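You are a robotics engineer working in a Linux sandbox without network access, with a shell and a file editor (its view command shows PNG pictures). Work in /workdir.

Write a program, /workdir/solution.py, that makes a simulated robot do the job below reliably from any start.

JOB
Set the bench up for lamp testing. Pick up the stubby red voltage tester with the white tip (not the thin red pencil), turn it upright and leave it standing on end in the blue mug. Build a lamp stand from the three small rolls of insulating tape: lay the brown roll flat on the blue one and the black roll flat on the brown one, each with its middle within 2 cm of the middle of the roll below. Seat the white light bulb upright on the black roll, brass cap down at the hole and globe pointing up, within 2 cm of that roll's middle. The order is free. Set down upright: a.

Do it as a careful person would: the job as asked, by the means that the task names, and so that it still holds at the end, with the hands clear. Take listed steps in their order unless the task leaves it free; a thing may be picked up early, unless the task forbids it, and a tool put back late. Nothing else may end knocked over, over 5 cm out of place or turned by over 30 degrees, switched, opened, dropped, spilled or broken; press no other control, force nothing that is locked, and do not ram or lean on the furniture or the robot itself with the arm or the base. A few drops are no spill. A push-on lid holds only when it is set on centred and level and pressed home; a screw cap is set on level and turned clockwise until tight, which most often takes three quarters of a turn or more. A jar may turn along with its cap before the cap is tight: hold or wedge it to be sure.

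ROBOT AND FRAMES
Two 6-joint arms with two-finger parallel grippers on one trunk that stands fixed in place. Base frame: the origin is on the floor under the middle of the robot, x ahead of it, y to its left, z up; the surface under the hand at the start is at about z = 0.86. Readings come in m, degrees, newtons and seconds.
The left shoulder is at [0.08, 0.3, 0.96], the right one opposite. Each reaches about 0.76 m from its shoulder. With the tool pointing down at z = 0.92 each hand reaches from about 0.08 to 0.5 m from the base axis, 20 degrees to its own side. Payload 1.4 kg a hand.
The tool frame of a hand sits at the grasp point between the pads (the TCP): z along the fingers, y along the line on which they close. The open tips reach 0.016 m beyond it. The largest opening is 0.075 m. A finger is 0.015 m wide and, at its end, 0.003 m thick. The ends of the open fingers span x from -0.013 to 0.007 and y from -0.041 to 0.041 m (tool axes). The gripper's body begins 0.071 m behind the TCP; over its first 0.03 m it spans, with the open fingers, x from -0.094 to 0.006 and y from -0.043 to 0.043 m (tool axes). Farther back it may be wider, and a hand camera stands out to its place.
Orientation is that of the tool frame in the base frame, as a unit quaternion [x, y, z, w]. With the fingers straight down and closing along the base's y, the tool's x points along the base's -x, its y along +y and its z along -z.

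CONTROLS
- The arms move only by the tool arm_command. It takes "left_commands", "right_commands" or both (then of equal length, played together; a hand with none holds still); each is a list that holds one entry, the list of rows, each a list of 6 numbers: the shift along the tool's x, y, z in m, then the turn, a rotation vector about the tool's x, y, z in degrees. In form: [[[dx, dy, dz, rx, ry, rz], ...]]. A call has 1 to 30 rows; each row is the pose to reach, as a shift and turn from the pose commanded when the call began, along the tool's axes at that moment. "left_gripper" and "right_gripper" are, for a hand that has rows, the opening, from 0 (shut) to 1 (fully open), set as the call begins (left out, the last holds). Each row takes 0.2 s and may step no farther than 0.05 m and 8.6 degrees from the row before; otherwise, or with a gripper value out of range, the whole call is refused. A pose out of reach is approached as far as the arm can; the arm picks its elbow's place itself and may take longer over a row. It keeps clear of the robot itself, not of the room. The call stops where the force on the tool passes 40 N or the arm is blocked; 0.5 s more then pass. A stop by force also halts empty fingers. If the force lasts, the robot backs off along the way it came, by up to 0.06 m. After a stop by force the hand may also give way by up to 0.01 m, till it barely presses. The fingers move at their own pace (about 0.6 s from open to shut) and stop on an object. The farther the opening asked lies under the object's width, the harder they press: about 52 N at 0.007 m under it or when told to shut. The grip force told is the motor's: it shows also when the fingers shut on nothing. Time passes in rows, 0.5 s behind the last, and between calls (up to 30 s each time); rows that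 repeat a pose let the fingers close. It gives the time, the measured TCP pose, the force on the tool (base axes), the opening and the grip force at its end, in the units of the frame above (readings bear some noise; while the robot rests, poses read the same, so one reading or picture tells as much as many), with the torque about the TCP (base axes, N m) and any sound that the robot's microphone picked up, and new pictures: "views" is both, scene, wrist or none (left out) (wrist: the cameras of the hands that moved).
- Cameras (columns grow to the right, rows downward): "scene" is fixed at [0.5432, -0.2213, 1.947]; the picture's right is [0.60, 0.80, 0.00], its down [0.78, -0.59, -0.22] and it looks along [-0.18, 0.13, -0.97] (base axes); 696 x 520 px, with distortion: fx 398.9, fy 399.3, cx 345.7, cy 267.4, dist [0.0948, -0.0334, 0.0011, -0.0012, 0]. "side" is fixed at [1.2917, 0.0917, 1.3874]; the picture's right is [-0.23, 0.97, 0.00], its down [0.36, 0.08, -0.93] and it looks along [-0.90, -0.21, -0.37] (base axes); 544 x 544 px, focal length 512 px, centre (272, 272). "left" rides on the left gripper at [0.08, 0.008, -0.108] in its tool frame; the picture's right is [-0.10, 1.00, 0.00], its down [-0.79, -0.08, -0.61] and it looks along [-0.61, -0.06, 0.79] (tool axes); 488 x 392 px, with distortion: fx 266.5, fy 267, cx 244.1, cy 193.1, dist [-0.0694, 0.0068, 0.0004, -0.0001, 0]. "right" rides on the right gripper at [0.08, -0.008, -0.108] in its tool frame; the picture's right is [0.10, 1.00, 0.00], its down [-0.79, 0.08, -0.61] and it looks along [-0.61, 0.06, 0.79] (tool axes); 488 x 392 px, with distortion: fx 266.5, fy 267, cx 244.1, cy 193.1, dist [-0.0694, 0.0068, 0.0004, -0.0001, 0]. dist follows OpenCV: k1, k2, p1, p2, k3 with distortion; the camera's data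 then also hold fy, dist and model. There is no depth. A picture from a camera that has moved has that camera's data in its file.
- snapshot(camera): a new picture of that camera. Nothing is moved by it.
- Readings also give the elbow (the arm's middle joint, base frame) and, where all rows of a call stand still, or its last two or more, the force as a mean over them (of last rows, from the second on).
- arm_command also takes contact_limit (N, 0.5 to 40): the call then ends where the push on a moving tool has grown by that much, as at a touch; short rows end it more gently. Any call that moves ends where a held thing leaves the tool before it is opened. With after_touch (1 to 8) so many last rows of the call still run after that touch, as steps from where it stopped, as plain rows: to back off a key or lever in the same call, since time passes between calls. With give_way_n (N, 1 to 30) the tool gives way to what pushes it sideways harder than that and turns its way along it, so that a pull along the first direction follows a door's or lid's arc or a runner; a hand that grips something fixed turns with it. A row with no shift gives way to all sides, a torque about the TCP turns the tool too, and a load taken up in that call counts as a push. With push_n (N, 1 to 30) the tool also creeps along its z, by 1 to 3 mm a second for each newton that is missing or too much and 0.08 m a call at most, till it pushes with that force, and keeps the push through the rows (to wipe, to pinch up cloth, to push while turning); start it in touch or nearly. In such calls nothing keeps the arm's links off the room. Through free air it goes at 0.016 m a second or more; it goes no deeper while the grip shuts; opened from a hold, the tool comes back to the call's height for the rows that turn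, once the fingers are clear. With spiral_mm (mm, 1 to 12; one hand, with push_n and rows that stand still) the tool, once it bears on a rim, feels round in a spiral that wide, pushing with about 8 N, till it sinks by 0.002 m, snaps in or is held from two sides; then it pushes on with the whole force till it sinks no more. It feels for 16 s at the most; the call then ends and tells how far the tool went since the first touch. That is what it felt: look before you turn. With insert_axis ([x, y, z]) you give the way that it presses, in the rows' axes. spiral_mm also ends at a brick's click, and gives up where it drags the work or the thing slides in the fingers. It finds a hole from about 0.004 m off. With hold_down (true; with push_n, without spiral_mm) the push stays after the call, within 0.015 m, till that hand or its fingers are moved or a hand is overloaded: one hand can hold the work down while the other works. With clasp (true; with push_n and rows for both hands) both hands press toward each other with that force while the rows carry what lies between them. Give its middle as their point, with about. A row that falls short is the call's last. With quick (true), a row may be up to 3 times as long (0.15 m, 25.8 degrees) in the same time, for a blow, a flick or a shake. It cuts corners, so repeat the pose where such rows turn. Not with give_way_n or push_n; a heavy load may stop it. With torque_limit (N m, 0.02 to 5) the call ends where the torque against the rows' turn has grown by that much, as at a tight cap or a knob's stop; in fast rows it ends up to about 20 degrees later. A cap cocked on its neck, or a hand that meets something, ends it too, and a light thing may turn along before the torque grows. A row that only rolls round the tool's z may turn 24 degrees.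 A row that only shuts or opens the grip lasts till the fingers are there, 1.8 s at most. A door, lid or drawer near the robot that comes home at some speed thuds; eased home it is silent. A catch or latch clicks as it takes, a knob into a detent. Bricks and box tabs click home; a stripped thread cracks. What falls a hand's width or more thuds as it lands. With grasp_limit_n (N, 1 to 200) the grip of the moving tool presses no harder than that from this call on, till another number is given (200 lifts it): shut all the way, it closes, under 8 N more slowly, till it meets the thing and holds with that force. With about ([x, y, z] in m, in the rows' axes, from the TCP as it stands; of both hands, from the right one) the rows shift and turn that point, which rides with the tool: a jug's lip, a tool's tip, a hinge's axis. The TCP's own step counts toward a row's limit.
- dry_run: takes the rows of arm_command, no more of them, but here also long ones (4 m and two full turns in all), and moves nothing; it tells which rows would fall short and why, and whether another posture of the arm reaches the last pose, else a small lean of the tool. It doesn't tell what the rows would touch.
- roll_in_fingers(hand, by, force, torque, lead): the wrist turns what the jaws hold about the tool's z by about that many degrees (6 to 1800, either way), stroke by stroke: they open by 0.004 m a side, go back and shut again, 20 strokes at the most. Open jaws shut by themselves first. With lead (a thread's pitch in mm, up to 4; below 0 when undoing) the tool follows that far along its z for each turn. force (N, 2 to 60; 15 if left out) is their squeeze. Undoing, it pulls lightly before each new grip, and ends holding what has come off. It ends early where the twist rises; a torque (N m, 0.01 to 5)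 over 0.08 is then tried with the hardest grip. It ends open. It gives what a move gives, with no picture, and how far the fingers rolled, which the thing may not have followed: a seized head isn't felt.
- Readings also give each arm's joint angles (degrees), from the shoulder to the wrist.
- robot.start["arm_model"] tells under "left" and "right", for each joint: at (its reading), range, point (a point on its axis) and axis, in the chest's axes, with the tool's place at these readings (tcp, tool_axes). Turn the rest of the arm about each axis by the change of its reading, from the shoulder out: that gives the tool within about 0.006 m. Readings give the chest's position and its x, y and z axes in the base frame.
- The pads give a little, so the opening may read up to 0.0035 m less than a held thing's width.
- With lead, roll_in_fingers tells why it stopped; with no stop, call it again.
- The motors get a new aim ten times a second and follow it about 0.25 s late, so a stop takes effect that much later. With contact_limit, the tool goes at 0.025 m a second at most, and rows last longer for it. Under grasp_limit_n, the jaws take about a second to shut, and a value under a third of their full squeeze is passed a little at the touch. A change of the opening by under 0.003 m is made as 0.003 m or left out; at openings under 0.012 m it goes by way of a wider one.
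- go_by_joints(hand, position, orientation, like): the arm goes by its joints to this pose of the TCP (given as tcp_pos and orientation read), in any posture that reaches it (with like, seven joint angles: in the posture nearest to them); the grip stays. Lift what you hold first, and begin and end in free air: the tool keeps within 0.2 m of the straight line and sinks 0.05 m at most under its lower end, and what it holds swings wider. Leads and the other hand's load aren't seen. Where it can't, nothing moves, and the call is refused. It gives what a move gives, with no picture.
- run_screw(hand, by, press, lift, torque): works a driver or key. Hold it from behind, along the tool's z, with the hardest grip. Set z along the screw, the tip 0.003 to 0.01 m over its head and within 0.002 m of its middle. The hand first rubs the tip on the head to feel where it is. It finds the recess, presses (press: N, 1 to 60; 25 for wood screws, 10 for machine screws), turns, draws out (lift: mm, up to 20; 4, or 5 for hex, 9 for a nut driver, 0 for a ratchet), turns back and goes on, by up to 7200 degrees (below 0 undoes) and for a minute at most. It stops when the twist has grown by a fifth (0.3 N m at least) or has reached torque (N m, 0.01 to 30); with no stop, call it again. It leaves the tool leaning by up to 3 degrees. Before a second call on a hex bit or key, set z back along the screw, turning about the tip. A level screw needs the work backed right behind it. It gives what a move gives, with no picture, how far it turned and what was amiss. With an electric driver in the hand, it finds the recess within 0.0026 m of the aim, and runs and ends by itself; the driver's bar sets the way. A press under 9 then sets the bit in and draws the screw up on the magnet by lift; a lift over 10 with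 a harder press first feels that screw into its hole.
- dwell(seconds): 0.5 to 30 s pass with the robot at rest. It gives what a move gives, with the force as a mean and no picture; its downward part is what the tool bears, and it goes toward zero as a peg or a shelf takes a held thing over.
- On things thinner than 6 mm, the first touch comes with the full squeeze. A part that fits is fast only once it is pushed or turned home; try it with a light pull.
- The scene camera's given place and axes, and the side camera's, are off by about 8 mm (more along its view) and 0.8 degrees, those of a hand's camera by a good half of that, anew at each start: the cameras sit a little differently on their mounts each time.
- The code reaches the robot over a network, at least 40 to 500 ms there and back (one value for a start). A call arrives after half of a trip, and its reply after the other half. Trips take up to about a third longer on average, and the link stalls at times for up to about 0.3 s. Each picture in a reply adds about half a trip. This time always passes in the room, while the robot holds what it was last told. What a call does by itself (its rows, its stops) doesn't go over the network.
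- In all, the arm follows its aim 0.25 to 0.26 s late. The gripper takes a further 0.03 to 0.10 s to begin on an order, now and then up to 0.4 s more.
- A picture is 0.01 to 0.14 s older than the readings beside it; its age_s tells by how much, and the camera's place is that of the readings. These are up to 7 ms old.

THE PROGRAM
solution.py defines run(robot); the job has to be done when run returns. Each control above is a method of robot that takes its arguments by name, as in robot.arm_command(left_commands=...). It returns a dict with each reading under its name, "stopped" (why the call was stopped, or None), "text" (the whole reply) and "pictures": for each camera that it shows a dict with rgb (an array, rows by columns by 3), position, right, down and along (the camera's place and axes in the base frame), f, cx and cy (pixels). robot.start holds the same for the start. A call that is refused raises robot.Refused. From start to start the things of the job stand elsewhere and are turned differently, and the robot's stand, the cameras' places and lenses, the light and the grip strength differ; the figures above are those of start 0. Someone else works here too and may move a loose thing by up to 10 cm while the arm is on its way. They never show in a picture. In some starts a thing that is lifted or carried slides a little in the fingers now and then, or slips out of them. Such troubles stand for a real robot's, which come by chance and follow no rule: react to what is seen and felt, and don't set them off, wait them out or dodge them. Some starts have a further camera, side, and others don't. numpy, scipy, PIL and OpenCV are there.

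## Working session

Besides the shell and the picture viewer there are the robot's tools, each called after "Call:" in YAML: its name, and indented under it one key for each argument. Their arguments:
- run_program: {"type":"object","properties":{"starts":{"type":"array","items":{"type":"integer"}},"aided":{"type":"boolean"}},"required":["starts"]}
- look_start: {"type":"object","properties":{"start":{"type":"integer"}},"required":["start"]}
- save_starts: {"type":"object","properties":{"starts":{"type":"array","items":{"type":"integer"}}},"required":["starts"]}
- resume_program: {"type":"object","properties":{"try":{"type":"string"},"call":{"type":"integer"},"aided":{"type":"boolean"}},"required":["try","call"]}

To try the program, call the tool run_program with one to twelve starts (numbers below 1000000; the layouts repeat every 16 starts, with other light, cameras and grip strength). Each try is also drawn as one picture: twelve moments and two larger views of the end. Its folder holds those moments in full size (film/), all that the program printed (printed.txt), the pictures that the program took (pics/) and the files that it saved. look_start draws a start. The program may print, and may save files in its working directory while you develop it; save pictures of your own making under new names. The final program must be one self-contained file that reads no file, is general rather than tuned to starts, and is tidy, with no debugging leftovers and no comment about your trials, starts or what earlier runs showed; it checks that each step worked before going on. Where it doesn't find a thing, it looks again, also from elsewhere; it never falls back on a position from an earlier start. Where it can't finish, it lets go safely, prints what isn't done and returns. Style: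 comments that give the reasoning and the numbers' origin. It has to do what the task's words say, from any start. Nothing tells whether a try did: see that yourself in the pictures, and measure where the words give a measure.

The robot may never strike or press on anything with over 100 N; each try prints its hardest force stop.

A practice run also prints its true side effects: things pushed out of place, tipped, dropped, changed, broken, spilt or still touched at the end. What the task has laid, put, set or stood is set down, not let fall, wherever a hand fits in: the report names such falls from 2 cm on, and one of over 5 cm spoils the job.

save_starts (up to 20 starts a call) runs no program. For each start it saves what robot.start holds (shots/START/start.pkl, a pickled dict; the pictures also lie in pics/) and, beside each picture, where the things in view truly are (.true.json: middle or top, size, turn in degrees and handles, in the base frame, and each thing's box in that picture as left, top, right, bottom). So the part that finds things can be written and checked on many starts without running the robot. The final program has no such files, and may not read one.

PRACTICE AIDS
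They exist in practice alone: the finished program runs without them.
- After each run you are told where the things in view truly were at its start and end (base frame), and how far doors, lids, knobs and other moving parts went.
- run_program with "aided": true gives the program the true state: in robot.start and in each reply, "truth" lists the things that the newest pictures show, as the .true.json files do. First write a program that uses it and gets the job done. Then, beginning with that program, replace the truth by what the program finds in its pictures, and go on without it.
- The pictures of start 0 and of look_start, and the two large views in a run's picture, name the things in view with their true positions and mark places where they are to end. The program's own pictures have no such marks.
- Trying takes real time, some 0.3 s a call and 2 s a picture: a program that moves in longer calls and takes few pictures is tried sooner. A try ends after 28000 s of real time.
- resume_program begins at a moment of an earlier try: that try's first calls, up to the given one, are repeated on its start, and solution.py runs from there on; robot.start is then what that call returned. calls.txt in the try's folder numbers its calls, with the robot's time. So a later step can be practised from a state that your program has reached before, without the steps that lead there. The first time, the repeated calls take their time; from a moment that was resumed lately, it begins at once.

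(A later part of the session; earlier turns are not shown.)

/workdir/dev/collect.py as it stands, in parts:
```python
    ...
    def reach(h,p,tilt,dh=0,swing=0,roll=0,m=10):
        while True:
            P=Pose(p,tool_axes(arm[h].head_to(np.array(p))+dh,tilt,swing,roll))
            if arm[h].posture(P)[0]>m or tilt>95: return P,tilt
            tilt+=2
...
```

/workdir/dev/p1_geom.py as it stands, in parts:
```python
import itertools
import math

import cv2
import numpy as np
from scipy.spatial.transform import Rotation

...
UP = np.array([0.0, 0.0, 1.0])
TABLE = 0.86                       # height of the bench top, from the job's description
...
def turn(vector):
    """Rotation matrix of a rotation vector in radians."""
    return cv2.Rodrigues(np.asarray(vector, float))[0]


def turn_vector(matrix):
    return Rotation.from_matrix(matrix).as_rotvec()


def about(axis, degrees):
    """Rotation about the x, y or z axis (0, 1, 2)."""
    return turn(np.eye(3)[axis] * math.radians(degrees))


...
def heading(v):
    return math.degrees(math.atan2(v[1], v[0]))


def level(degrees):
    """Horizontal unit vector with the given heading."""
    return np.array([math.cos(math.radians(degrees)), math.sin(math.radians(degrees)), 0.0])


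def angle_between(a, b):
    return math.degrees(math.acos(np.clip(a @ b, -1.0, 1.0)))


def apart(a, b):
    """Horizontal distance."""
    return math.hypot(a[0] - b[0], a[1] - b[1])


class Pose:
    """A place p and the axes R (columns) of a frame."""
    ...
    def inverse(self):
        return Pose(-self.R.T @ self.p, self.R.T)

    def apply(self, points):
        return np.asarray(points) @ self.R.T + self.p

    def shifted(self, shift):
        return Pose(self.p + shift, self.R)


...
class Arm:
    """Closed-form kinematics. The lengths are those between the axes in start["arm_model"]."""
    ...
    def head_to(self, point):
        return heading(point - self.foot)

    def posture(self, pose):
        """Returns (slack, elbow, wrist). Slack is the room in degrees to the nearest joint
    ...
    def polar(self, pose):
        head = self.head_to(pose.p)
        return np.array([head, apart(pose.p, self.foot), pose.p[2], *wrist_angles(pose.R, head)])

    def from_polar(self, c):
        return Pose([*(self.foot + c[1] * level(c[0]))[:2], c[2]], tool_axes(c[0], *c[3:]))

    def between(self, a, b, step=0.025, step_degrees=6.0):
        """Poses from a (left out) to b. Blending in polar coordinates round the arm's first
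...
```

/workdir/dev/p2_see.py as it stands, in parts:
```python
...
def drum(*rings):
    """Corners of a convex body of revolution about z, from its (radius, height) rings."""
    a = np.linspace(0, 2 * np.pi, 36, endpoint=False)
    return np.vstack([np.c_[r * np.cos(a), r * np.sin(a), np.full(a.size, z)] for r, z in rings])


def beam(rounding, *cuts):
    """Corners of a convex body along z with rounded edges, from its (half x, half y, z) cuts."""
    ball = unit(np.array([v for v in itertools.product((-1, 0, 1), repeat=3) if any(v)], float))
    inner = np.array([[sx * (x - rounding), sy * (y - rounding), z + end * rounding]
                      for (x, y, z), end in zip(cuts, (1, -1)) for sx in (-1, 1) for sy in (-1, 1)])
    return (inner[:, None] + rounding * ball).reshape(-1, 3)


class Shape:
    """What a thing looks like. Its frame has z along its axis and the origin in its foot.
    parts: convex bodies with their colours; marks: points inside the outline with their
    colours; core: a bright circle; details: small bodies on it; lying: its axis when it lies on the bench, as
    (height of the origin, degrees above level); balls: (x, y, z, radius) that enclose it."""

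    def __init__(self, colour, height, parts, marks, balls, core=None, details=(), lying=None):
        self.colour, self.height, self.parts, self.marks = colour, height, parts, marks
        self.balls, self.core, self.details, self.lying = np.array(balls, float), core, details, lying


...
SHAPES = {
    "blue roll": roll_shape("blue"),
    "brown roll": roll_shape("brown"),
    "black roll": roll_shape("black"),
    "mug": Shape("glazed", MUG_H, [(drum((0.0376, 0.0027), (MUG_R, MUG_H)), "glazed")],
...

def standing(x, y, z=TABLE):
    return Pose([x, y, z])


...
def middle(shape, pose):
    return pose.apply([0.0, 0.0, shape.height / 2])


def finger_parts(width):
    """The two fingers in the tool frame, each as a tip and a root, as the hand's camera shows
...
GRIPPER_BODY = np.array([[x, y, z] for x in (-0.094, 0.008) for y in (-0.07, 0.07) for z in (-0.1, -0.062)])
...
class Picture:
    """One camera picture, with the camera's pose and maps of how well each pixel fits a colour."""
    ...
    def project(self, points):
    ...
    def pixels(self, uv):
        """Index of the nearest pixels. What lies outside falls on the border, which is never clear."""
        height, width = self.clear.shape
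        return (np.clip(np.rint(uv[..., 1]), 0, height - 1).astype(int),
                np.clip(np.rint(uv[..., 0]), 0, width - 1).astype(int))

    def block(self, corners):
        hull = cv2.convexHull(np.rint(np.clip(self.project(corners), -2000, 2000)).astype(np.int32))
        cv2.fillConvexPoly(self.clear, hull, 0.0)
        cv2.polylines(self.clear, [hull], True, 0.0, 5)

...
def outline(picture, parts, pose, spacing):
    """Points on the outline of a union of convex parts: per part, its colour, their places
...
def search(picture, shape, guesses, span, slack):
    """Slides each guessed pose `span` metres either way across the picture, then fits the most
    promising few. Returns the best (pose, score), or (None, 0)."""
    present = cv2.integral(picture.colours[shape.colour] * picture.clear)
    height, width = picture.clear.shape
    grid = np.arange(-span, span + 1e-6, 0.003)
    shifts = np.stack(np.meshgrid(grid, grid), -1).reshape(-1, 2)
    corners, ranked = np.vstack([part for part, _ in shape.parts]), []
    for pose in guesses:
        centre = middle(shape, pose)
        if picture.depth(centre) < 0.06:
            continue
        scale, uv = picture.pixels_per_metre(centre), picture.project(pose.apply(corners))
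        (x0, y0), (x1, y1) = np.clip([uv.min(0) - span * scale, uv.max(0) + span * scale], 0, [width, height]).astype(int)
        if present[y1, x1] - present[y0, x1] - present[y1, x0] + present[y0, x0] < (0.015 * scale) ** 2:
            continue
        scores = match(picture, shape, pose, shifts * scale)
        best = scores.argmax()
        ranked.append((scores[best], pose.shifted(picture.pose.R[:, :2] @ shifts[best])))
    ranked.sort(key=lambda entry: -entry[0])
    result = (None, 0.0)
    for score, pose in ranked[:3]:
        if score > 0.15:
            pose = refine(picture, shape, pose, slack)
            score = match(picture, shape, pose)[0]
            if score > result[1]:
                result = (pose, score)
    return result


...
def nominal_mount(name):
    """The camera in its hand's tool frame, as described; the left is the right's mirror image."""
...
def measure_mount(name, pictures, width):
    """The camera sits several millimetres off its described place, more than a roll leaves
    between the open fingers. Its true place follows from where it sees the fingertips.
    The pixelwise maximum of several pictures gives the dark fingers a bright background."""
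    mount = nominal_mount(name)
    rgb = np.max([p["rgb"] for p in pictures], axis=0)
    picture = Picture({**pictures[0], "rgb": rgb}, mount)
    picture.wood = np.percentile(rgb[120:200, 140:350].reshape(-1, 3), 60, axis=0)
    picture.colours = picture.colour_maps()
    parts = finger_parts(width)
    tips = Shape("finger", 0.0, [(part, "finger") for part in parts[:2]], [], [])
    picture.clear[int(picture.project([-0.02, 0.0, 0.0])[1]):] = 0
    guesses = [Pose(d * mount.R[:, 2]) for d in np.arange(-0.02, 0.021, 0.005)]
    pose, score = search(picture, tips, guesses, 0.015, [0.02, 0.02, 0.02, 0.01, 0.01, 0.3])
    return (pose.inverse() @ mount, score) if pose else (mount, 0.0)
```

```bash
cd /workdir/dev; python - <<'E'
s=open('p2_see.py').read()
old=s[s.index("class Shape:"):s.index("def standing(")]
new='''def ring(radius, height, size, count=12):
    """Balls (x, y, z, radius) round the z axis."""
    return np.c_[drum((radius, height))[::36 // count], np.full(count, size)]


def along_axis(*heights):
    return np.array([[0.0, 0.0, z] for z in heights])


@dataclass
class Shape:
    """A kind of thing. Its frame has z along its axis and the origin in its foot."""
    colour: str
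    height: float
    parts: list                 # convex bodies that make up its outline, with their colours
    marks: list = ()            # points inside the outline, with their colours
    details: list = ()          # small bodies on it, with their colours
    core: np.ndarray = None     # a thin bright circle on it
    balls: np.ndarray = None    # rows of (x, y, z, radius) that fill it, for keeping clear of it
    lying: tuple = None         # on its side: height of the origin, degrees that its axis rises
    tilt_error: float = 1.5     # degrees to which a hand's camera tells how it leans

    def corners(self):
        return np.vstack([corners for corners, _ in self.parts])


# Sizes in metres, measured by fitting these same shapes to pictures of the things.
ROLL_R, ROLL_H = 0.0336, 0.019
MUG_R, MUG_H, MUG_FLOOR = 0.040, 0.095, 0.008
BULB_R, BULB_H, BULB_WAIST = 0.0292, 0.093, 0.067
TESTER_L, TESTER_BODY, TESTER_W, TESTER_H = 0.149, 0.119, 0.024, 0.020
HANDLE = np.array([[0.040 + 0.031 * math.cos(a), 0.0, 0.054 + 0.029 * math.sin(a)]
                   for a in np.radians(np.arange(-60, 61, 30))])      # along the mug's x


def roll_shape(colour):
    return Shape(colour, ROLL_H, [(drum((ROLL_R, 0.0005), (ROLL_R, ROLL_H - 0.0005)), colour)],
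                 marks=[(drum((0.026, ROLL_H))[::2], colour), (drum((0.008, ROLL_H))[::4], "hole")],
                 core=drum((0.0189, ROLL_H)), balls=ring(0.0245, ROLL_H / 2, ROLL_H / 2),
                 lying=(ROLL_R, 0.0), tilt_error=0.5)


SHAPES = {
    "blue roll": roll_shape("blue"),
    "brown roll": roll_shape("brown"),
    "black roll": roll_shape("black"),
    "mug": Shape(
        "glazed", MUG_H, [(drum((0.0376, 0.0027), (MUG_R, MUG_H)), "glazed")],
        marks=[(drum((0.018, MUG_H))[::3], "grey")],
        balls=np.vstack([ring(0.026, 0.02, 0.016, 9), ring(0.026, 0.055, 0.016, 9), ring(0.033, 0.087, 0.008, 18),
                         np.c_[HANDLE, np.full(len(HANDLE), 0.01)]])),
    "bulb": Shape(
        "white", BULB_H,
        [(drum((0.0215, 0.0), (0.0132, 0.016)), "brass"), (drum((0.0139, 0.016), (0.0168, 0.0257)), "white"),
         (drum((0.0168, 0.0257), (0.0273, 0.051), (BULB_R, BULB_WAIST), (0.0203, 0.0855), (0.0, BULB_H)), "white")],
        marks=[(drum((0.012, 0.06), (0.008, 0.08))[::6], "white")],
        balls=np.vstack([[0, 0, 0.064, BULB_R], [0, 0, 0.035, 0.02], ring(0.013, 0.008, 0.008, 6)]),
        lying=(0.0214, 6.6)),
    "tester": Shape(
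        "red", TESTER_L,
        [(beam(0.006, (TESTER_H / 2, TESTER_W / 2, 0.0), (TESTER_H / 2, TESTER_W / 2, TESTER_BODY)), "red"),
         (beam(0.0, (0.0065, 0.0079, TESTER_BODY), (0.0009, 0.0017, TESTER_L)), "white")],
        marks=[(along_axis(0.008, 0.015, 0.06, 0.068, 0.076, 0.112), "red"), (along_axis(0.135, 0.141), "white")],
        details=[(drum((0.0029, 0.0104)) @ about(1, -90) + [0, 0, 0.0863], "black"),
                 (drum((0.0050, 0.0104)) @ about(1, -90) + [0, 0, 0.1033], "black"),
                 (beam(0.001, (0.0012, 0.0123, 0.031), (0.0012, 0.0123, 0.046)) @ about(2, 7) + [0.0155, 0, 0], "black")],
        balls=np.c_[along_axis(*np.linspace(0.011, 0.137, 9)), np.full(9, 0.011)],
        lying=(TESTER_H / 2, 0.0)),
}


'''
s=s.replace(old,new)
s=s.replace('''tips = Shape("finger", 0.0, [(part, "finger") for part in parts[:2]], [], [])''','''tips = Shape("finger", 0.0, [(part, "finger") for part in parts[:2]])''')
s=s.replace("corners, ranked = np.vstack([part for part, _ in shape.parts]), []","corners, ranked = shape.corners(), []")
open('p2_see.py','w').write(s)
s=open('p1_geom.py').read().replace("import math\n","import math\nfrom dataclasses import dataclass\n").replace("from scipy.spatial.transform","from scipy.spatial.distance import cdist\nfrom scipy.spatial.transform"); open('p1_geom.py','w').write(s)
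E
cat > p3_hand.py <<'E'


# ----------------------------------------------------------------------------- a hand

class Trouble(Exception):
    """A step did not go as planned. The bench is then surveyed anew and the step begun again."""


OPEN = 0.075                               # the largest opening
PAD = np.array([-0.002, 0.0, 0.006])       # the middle of the fingers' last 2 cm, in the tool frame
FINGER_BALLS = 6                           # so many of the first balls below may come down to the bench


def hand_balls(width):
    """Balls (x, y, z, radius) in the tool frame that enclose fingers, body, camera and wrist."""
    y = width / 2
    paired = [(-0.001, y + 0.002, 0.008, 0.008), (-0.008, y + 0.004, -0.012, 0.014),
              (-0.014, y + 0.006, -0.036, 0.02), (-0.014, y + 0.013, -0.064, 0.02),
              (-0.05, y + 0.013, -0.066, 0.02), (-0.025, 0.035, -0.1, 0.033), (-0.065, 0.035, -0.1, 0.033)]
    single = [(0.087, 0.0, -0.117, 0.03), (0.04, 0.0, -0.135, 0.025), (-0.044, 0.0, -0.16, 0.045)]
    return np.array([(x, side * y, z, r) for x, y, z, r in paired for side in (-1, 1)] + single)


def placed(balls, pose):
    return np.c_[pose.apply(balls[:, :3]), balls[:, 3]]


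class Hand:
    """One arm with its gripper and camera. Its poses are those in the bench's frame, which is
    the base frame as the scene camera sees it. The motors' readings are off from that by
    `shift` and `twist`, which each look at known things brings up to date."""

    def __init__(self, robot, name):
        self.robot, self.name = robot, name
        self.arm = Arm(robot.start, name)
        self.shift, self.twist, self.aligned = np.zeros(3), np.zeros(3), False
        self.shot = robot.start["pictures"][name]
        self.mount, self.mount_score, self.gallery = nominal_mount(name), 0.0, [self.shot]
        self.load, self.hold = None, None        # the held thing's name and its pose in the tool frame
        self.note(robot.start)
        self.aim = self.reading                  # the pose last commanded, from which rows count
        self.lag = np.zeros(3)                   # how far the aim has to lead to make up for friction
        # Swung aside and drawn in, the arm hides nothing of the bench from the scene camera.
        self.parking = self.arm.from_polar([65 if name == "left" else -65, 0.3, TABLE + 0.16, 15, 0, 0])

    def note(self, reply):
        self.reading = Pose(reply[self.name + "_tcp_pos"],
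                            Rotation.from_quat(reply[self.name + "_orientation"]).as_matrix())
        self.width = reply[self.name + "_gripper_width"]

    def yaw(self, pose):
        """The twist comes from the joints, so it turns with the arm's first axis."""
        return about(2, self.arm.head_to(pose.p))

    @property
    def pose(self):
        return Pose(self.reading.p + self.shift, turn(self.yaw(self.reading) @ self.twist) @ self.reading.R)

    def as_read(self, pose):
        return Pose(pose.p - self.shift, turn(-self.yaw(pose) @ self.twist) @ pose.R)

    def correct(self, shift, twist):
        self.shift = self.shift + shift
        self.twist = self.twist + self.yaw(self.reading).T @ twist

    def slack(self, pose):
        return self.arm.posture(self.as_read(pose))[0]

    def within_reach(self, pose):
        """The pose, if need be with the fingers leaning further out, which adds reach."""
        coordinates = self.arm.polar(pose)
        while self.slack(pose) < 8 and coordinates[3] < 90:
            coordinates[3] += 3
            pose = self.arm.from_polar(coordinates)
        return pose

    def balls(self, pose, width=None):
        """Balls that enclose the hand at this pose and the forearm behind it."""
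        _, elbow, wrist = self.arm.posture(pose)
        forearm = np.c_[np.linspace(wrist, elbow, 5), np.full(5, 0.045)]
        return np.vstack([placed(hand_balls(self.width if width is None else width), pose), forearm])

    def command(self, path, **options):
        back = self.aim.inverse()
        rows = [[*(back @ pose).p.tolist(), *np.degrees(turn_vector((back @ pose).R)).tolist()] for pose in path]
        reply = self.robot.arm_command(**{self.name + "_commands": [rows]}, **options)
        before, self.aim = self.width, path[-1]
        self.note(reply)
        if reply["stopped"] or np.linalg.norm(self.aim.p - self.reading.p) > 0.04:
            self.aim, self.lag = self.reading, np.zeros(3)
        if self.load and self.width < 0.5 * before:
            lost, self.load = self.load, None
            raise Trouble(f"the {lost} slipped out of the fingers")
        if reply["stopped"]:
            raise Trouble(f"the {self.name} arm was stopped: {reply['stopped']}")
        return reply

    def move(self, *goals, step=0.025):
        path = [self.aim]
        for goal in goals:
            path += self.arm.between(path[-1], self.as_read(goal).shifted(self.lag), step)
        path = path[1:] + path[-1:]
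        for first in range(0, len(path), 30):        # a call takes 30 rows
            self.command(path[first:first + 30])

    def settle(self, goal, tries=4, tolerance=0.0015):
        """Goes slowly to the goal, then adds what is still missing to the aim. The lead is
        capped, so that the soft arm presses only lightly on whatever stops it early."""
        self.move(goal, step=0.008)
        for _ in range(tries):
            miss = goal.p - self.pose.p
            if np.linalg.norm(miss) < tolerance:
                break
            self.lag = np.clip(self.lag + miss, -0.018, 0.018)
            self.move(goal, step=0.008)

    def grip(self, width, **options):
        self.command([self.aim] * 3, **{self.name + "_gripper": width / OPEN}, **options)

    def shoot(self, views="wrist"):
        """Takes new pictures. Those with open fingers serve to measure the camera's mount."""
        pictures = self.command([self.aim], views=views)["pictures"]
        self.shot = pictures[self.name]
        if self.mount_score < 0.65 and self.width > OPEN - 0.002 and len(self.gallery) < 5:
            self.gallery.append(self.shot)
            mount, score = measure_mount(self.name, self.gallery, OPEN)
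            if score > max(self.mount_score, 0.35):
                self.mount, self.mount_score = mount, score
        return pictures

    def picture(self, wood):
        """The last picture, without the parts that the hand itself covers."""
        picture = Picture(self.shot, self.pose @ self.mount, wood)
        for part in finger_parts(self.width) + [GRIPPER_BODY]:
            picture.block(self.pose.apply(part))
        return picture
E
cat > p4_bench.py <<'E'


# ----------------------------------------------------------------------------- the bench

ROLLS = ("blue roll", "brown roll", "black roll")
SEEN = 0.45          # a thing in full view scores 0.6 to 1, its look-alikes less than 0.35


def is_upright(pose):
    return pose.R[2, 2] > 0.7


def rest_poses(name, places, z, fallen):
    """The ways in which a thing may rest at these places: as it belongs, or fallen over too."""
    shape, poses = SHAPES[name], []
    for x, y in places:
        if name != "tester":
            poses.append(standing(x, y, z))
        if name == "tester" or (fallen and shape.lying):
            poses += [lying(shape, x, y, head) for head in range(0, 360, 12 if name == "tester" else 20)]
    return poses


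def fit_slack(pose, metres, height, degrees):
    """How far a fit may stray: a lying thing may also have any heading, that is turn about its x."""
    return [metres, metres, height] + ([degrees, degrees, 0.01] if is_upright(pose) else [10, degrees, degrees])


class Bench:
    """Where the things are, and the looks that keep this up to date."""

    def __init__(self, robot, hands):
        self.robot, self.hands = robot, hands
        self.things = {}
        self.scene = None
        self.fallen = set()        # things that have been handled, and so may lie in any way

    # ------------------------------------------------------------------ what follows from the poses

    def loose(self):
        """The things that rest in the open: not held, not under another and not in the mug."""
        held = [hand.load for hand in self.hands]
        return [name for name in self.things if name not in held and not self.above(name)
                and not (name == "tester" and is_upright(self.things[name]))]

    def above(self, name):
        """The things that rest on a roll."""
        base, held = self.things[name], [hand.load for hand in self.hands]
        return [other for other, pose in self.things.items() if name in ROLLS and other not in held
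                and apart(pose.p, base.p) < 0.045 and pose.p[2] > base.p[2] + 0.6 * ROLL_H]

    def at_rest(self, name, pose):
        """The pose in which a thing found about here would rest: level, on the bench or a roll."""
        shape, centre = SHAPES[name], middle(SHAPES[name], pose)
        if not is_upright(pose):
            return lying(shape, *centre[:2], heading(pose.R[:, 2]))
        higher = self.above(name) if name in self.things and apart(self.things[name].p, centre) < 0.02 else []
        tops = [self.things[other].p[2] + ROLL_H for other in ROLLS if other != name and other in self.things
                and other not in higher and apart(self.things[other].p, centre) < ROLL_R
                and all(hand.load != other for hand in self.hands)]
        return Pose([*centre[:2], max(tops, default=TABLE)], about(2, heading(pose.R[:, 0])))

    def balls(self, but=()):
        held = [hand.load for hand in self.hands]
        balls = [placed(SHAPES[name].balls, pose) for name, pose in self.things.items()
                 if name not in but and name not in held]
        if "tester" in self.things and "tester" not in held and is_upright(self.things["tester"]):
            balls.append(placed(ring(0.025, 0.125, 0.03, 6), self.things["mug"]))     # it may lean any way
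        return np.vstack(balls)

    def is_bare(self, points):
        """Whether the scene camera last saw bare wood at all these points of the bench."""
        at = self.scene.pixels(self.scene.project(points))
        return (cv2.medianBlur(self.scene.colours["wood"], 5) * self.scene.clear)[at].min() > 0.4

    # ------------------------------------------------------------------ the scene camera

    def survey(self, data, reach=None):
        """Finds the things in the scene picture, anywhere or within `reach` of where they were.
        A thing that is not seen keeps its place. Returns the names of those seen."""
        picture = Picture(data)
        for hand in self.hands:
            for ball in hand.balls(hand.pose):
                picture.block(drum((ball[3] + 0.01, 0.0))[::4] + ball[:3])
        grid = np.array([(x, y) for x in np.arange(0.34, 0.87, 0.04) for y in np.arange(-0.54, 0.55, 0.04)])
        seen = []
        for name in self.loose() if reach else SHAPES:
            known, shape = self.things.get(name), SHAPES[name]
            pose, score = search(picture, shape, [known], 0.01, fit_slack(known, 0.02, 0.001, 0.1)) if known else (None, 0)
            if score < 0.6:
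                places = grid[np.hypot(*(grid - middle(shape, known)[:2]).T) < reach] if reach else grid
                other, better = self.find(picture, name, places, TABLE, 0.021, 0.02, 0.001, 0.1)
                pose, score = (other, better) if better > score else (pose, score)
            if score > (0.6 if reach else SEEN):
                seen.append(name)
                if known is None or is_upright(known) != is_upright(pose) or apart(known.p, pose.p) > 0.01:
                    self.things[name] = self.at_rest(name, pose)
                if name == "mug":
                    self.things[name] = self.turned_to_handle(picture, self.things[name])
        if reach is None:
            self.scene = picture
        return seen

    def find(self, picture, name, places, z, span, *slack):
        guesses = rest_poses(name, places, z, name in self.fallen)
        groups = [[pose for pose in guesses if is_upright(pose) == up] for up in (True, False)]
        return max((search(picture, SHAPES[name], group, span, fit_slack(group[0], *slack))
                    for group in groups if group), key=lambda result: result[1], default=(None, 0.0))

    @staticmethod
    def turned_to_handle(picture, mug):
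        """The handle is the blue that sticks out of the mug's outline."""
        body = cv2.convexHull(picture.project(mug.apply(SHAPES["mug"].corners())).astype(np.float32))

        def evidence(pose):
            uv = picture.project(pose.apply(HANDLE))
            outside = np.array([cv2.pointPolygonTest(body, tuple(p), True) < -1.5 for p in uv.tolist()])
            at = picture.pixels(uv)
            return (outside * picture.clear[at] * (picture.colours["glazed"][at] - 0.4)).sum()

        return max([mug] + [Pose(mug.p, about(2, head)) for head in range(0, 360, 6)], key=evidence)

    def red_in_mug(self):
        """Whether the scene camera sees the tester's red within the mug's rim."""
        x, y = np.meshgrid(*[np.arange(-MUG_R, MUG_R, 0.002)] * 2)
        mouth = np.c_[x.ravel(), y.ravel(), np.full(x.size, MUG_H)][np.hypot(x, y).ravel() < MUG_R]
        at = self.scene.pixels(self.scene.project(self.things["mug"].apply(mouth)))
        return self.scene.colours["red"][at].mean() > 0.02       # its end alone fills a tenth

    # ------------------------------------------------------------------ the hands' cameras

    def view(self, hand, without=()):
        """The hand's last picture, less what the held thing and those named cover."""
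        picture = hand.picture(self.scene.wood)
        poses = {name: self.things[name] for name in without}
        if hand.load:
            poses[hand.load] = hand.pose @ hand.hold
        for name, pose in poses.items():
            for corners, _ in SHAPES[name].parts:
                picture.block(pose.apply(corners))
        return picture

    def check_hold(self, hand):
        """Measures how the held thing sits in the fingers: it settles as they shut, and may slide."""
        picture, shape = hand.picture(self.scene.wood), SHAPES[hand.load]
        tool, pad = hand.pose, Pose(PAD)
        guesses = [tool @ pad @ Pose([0, 0, d], about(1, degrees)) @ pad.inverse() @ hand.hold
                   for d in (0.0, -0.007, 0.007) for degrees in (0, -10, 10, -20, 20)]
        pose, score = search(picture, shape, guesses, 0.012, [0.008] * 3 + [6, 6, 2 if shape.details else 0.01])
        if score > 0.3 and abs((tool.inverse() @ pose @ Pose((hand.hold.inverse() @ pad).p)).p[1]) < 0.006:
            hand.hold = tool.inverse() @ pose
            return True
        return False

    def sight(self, hand, picture, name, span):
        """Fits a thing near where it should be. Until the hand is aligned that is less certain."""
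        known = self.things[name]
        depths, metres, degrees = ((-0.007, 0, 0.007), 0.008, 2.0) if hand.aligned else ((-0.02, -0.01, 0, 0.01, 0.02), 0.025, 4.0)
        guesses = [known.shifted(d * picture.pose.R[:, 2]) for d in depths]
        return search(picture, SHAPES[name], guesses, span, fit_slack(known, metres, metres, degrees))

    def look_at(self, hand, name, views="wrist"):
        """Looks for a thing with the hand's camera, aligns the hand by it and by the others in
        view, and notes where it is. Returns how far it lies from where it was thought to be, or
        None if it is not seen."""
        pictures = hand.shoot(views)
        if "scene" in pictures:
            self.survey(pictures["scene"], reach=0.14)
        if hand.load:
            self.check_hold(hand)
        picture, shape, known = self.view(hand), SHAPES[name], self.things[name]
        span = 0.018 if hand.aligned else 0.04
        pose, score = self.sight(hand, picture, name, span)
        if score < SEEN or name in self.fallen and score < 0.7:
            steps = np.arange(-0.12, 0.121, 0.03)       # someone may have moved it by 10 cm
            places = [middle(shape, known)[:2] + (x, y) for x in steps for y in steps]
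            other, better = self.find(picture, name, places, known.p[2], 0.018, 0.02, 0.02, 6.0)
            pose, score = (other, better) if better > max(score + 0.1, SEEN) else (pose, score)
        if score < 0.3:
            return None
        sightings = {name: pose}
        for other in self.loose():
            if other != name and np.linalg.norm(self.things[other].p - picture.pose.p) < 0.4:
                pose, score = self.sight(hand, picture, other, span)
                if score > 0.7:
                    sightings[other] = pose
        before = hand.pose
        self.align(hand, sightings)
        self.accept(hand, name, hand.pose @ before.inverse() @ sightings[name])
        return apart(middle(shape, known), middle(shape, self.things[name]))

    def align(self, hand, sightings):
        """Least-squares shift and twist of the hand that bring the things seen onto their known
        places and make them level. A thing that misses by much has moved and does not count."""
        metres, degrees = (0.006, 1.0) if hand.aligned else (0.015, 3.0)
        rows = list(np.diag([1 / metres] * 3 + [1 / math.radians(degrees)] * 3))
        misses = [0.0] * 6
        for name, pose in sightings.items():
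            shape, known = SHAPES[name], self.things[name]
            lever, miss = middle(shape, pose) - hand.pose.p, middle(shape, known) - middle(shape, pose)
            tilt = np.cross(pose.R @ self.at_rest(name, pose).R.T @ UP, UP)
            if np.linalg.norm(miss) < 2.7 * metres and is_upright(known) == is_upright(pose):
                error = 0.002 + 0.02 * np.linalg.norm(lever)
                rows += list(np.c_[np.eye(3), np.cross(lever, np.eye(3))] / error)
                misses += list(miss / error)
            if np.linalg.norm(tilt) < math.radians(3 + 1.5 * degrees):
                error = math.radians(shape.tilt_error + 5 * np.linalg.norm(lever))
                rows += list(np.eye(6)[3:5] / error)
                misses += list(tilt[:2] / error)
        step = np.linalg.lstsq(np.array(rows), np.array(misses), rcond=None)[0]
        hand.correct(step[:3], step[3:])
        hand.aligned = True

    def accept(self, hand, name, pose):
        """Notes a thing's pose. If it is nearly at rest, it is; the height left over is the hand's error."""
        shape, rest = SHAPES[name], self.at_rest(name, pose)
        rise = middle(shape, rest)[2] - middle(shape, pose)[2]
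        if abs(rise) < 0.012 and angle_between(pose.R[:, 2], rest.R[:, 2]) < 6:
            hand.correct(rise * UP, np.zeros(3))
            pose = rest
        if name == "mug":
            pose = Pose(pose.p, self.things[name].R)
        self.things[name] = pose
E
```

```text
(no output)
```

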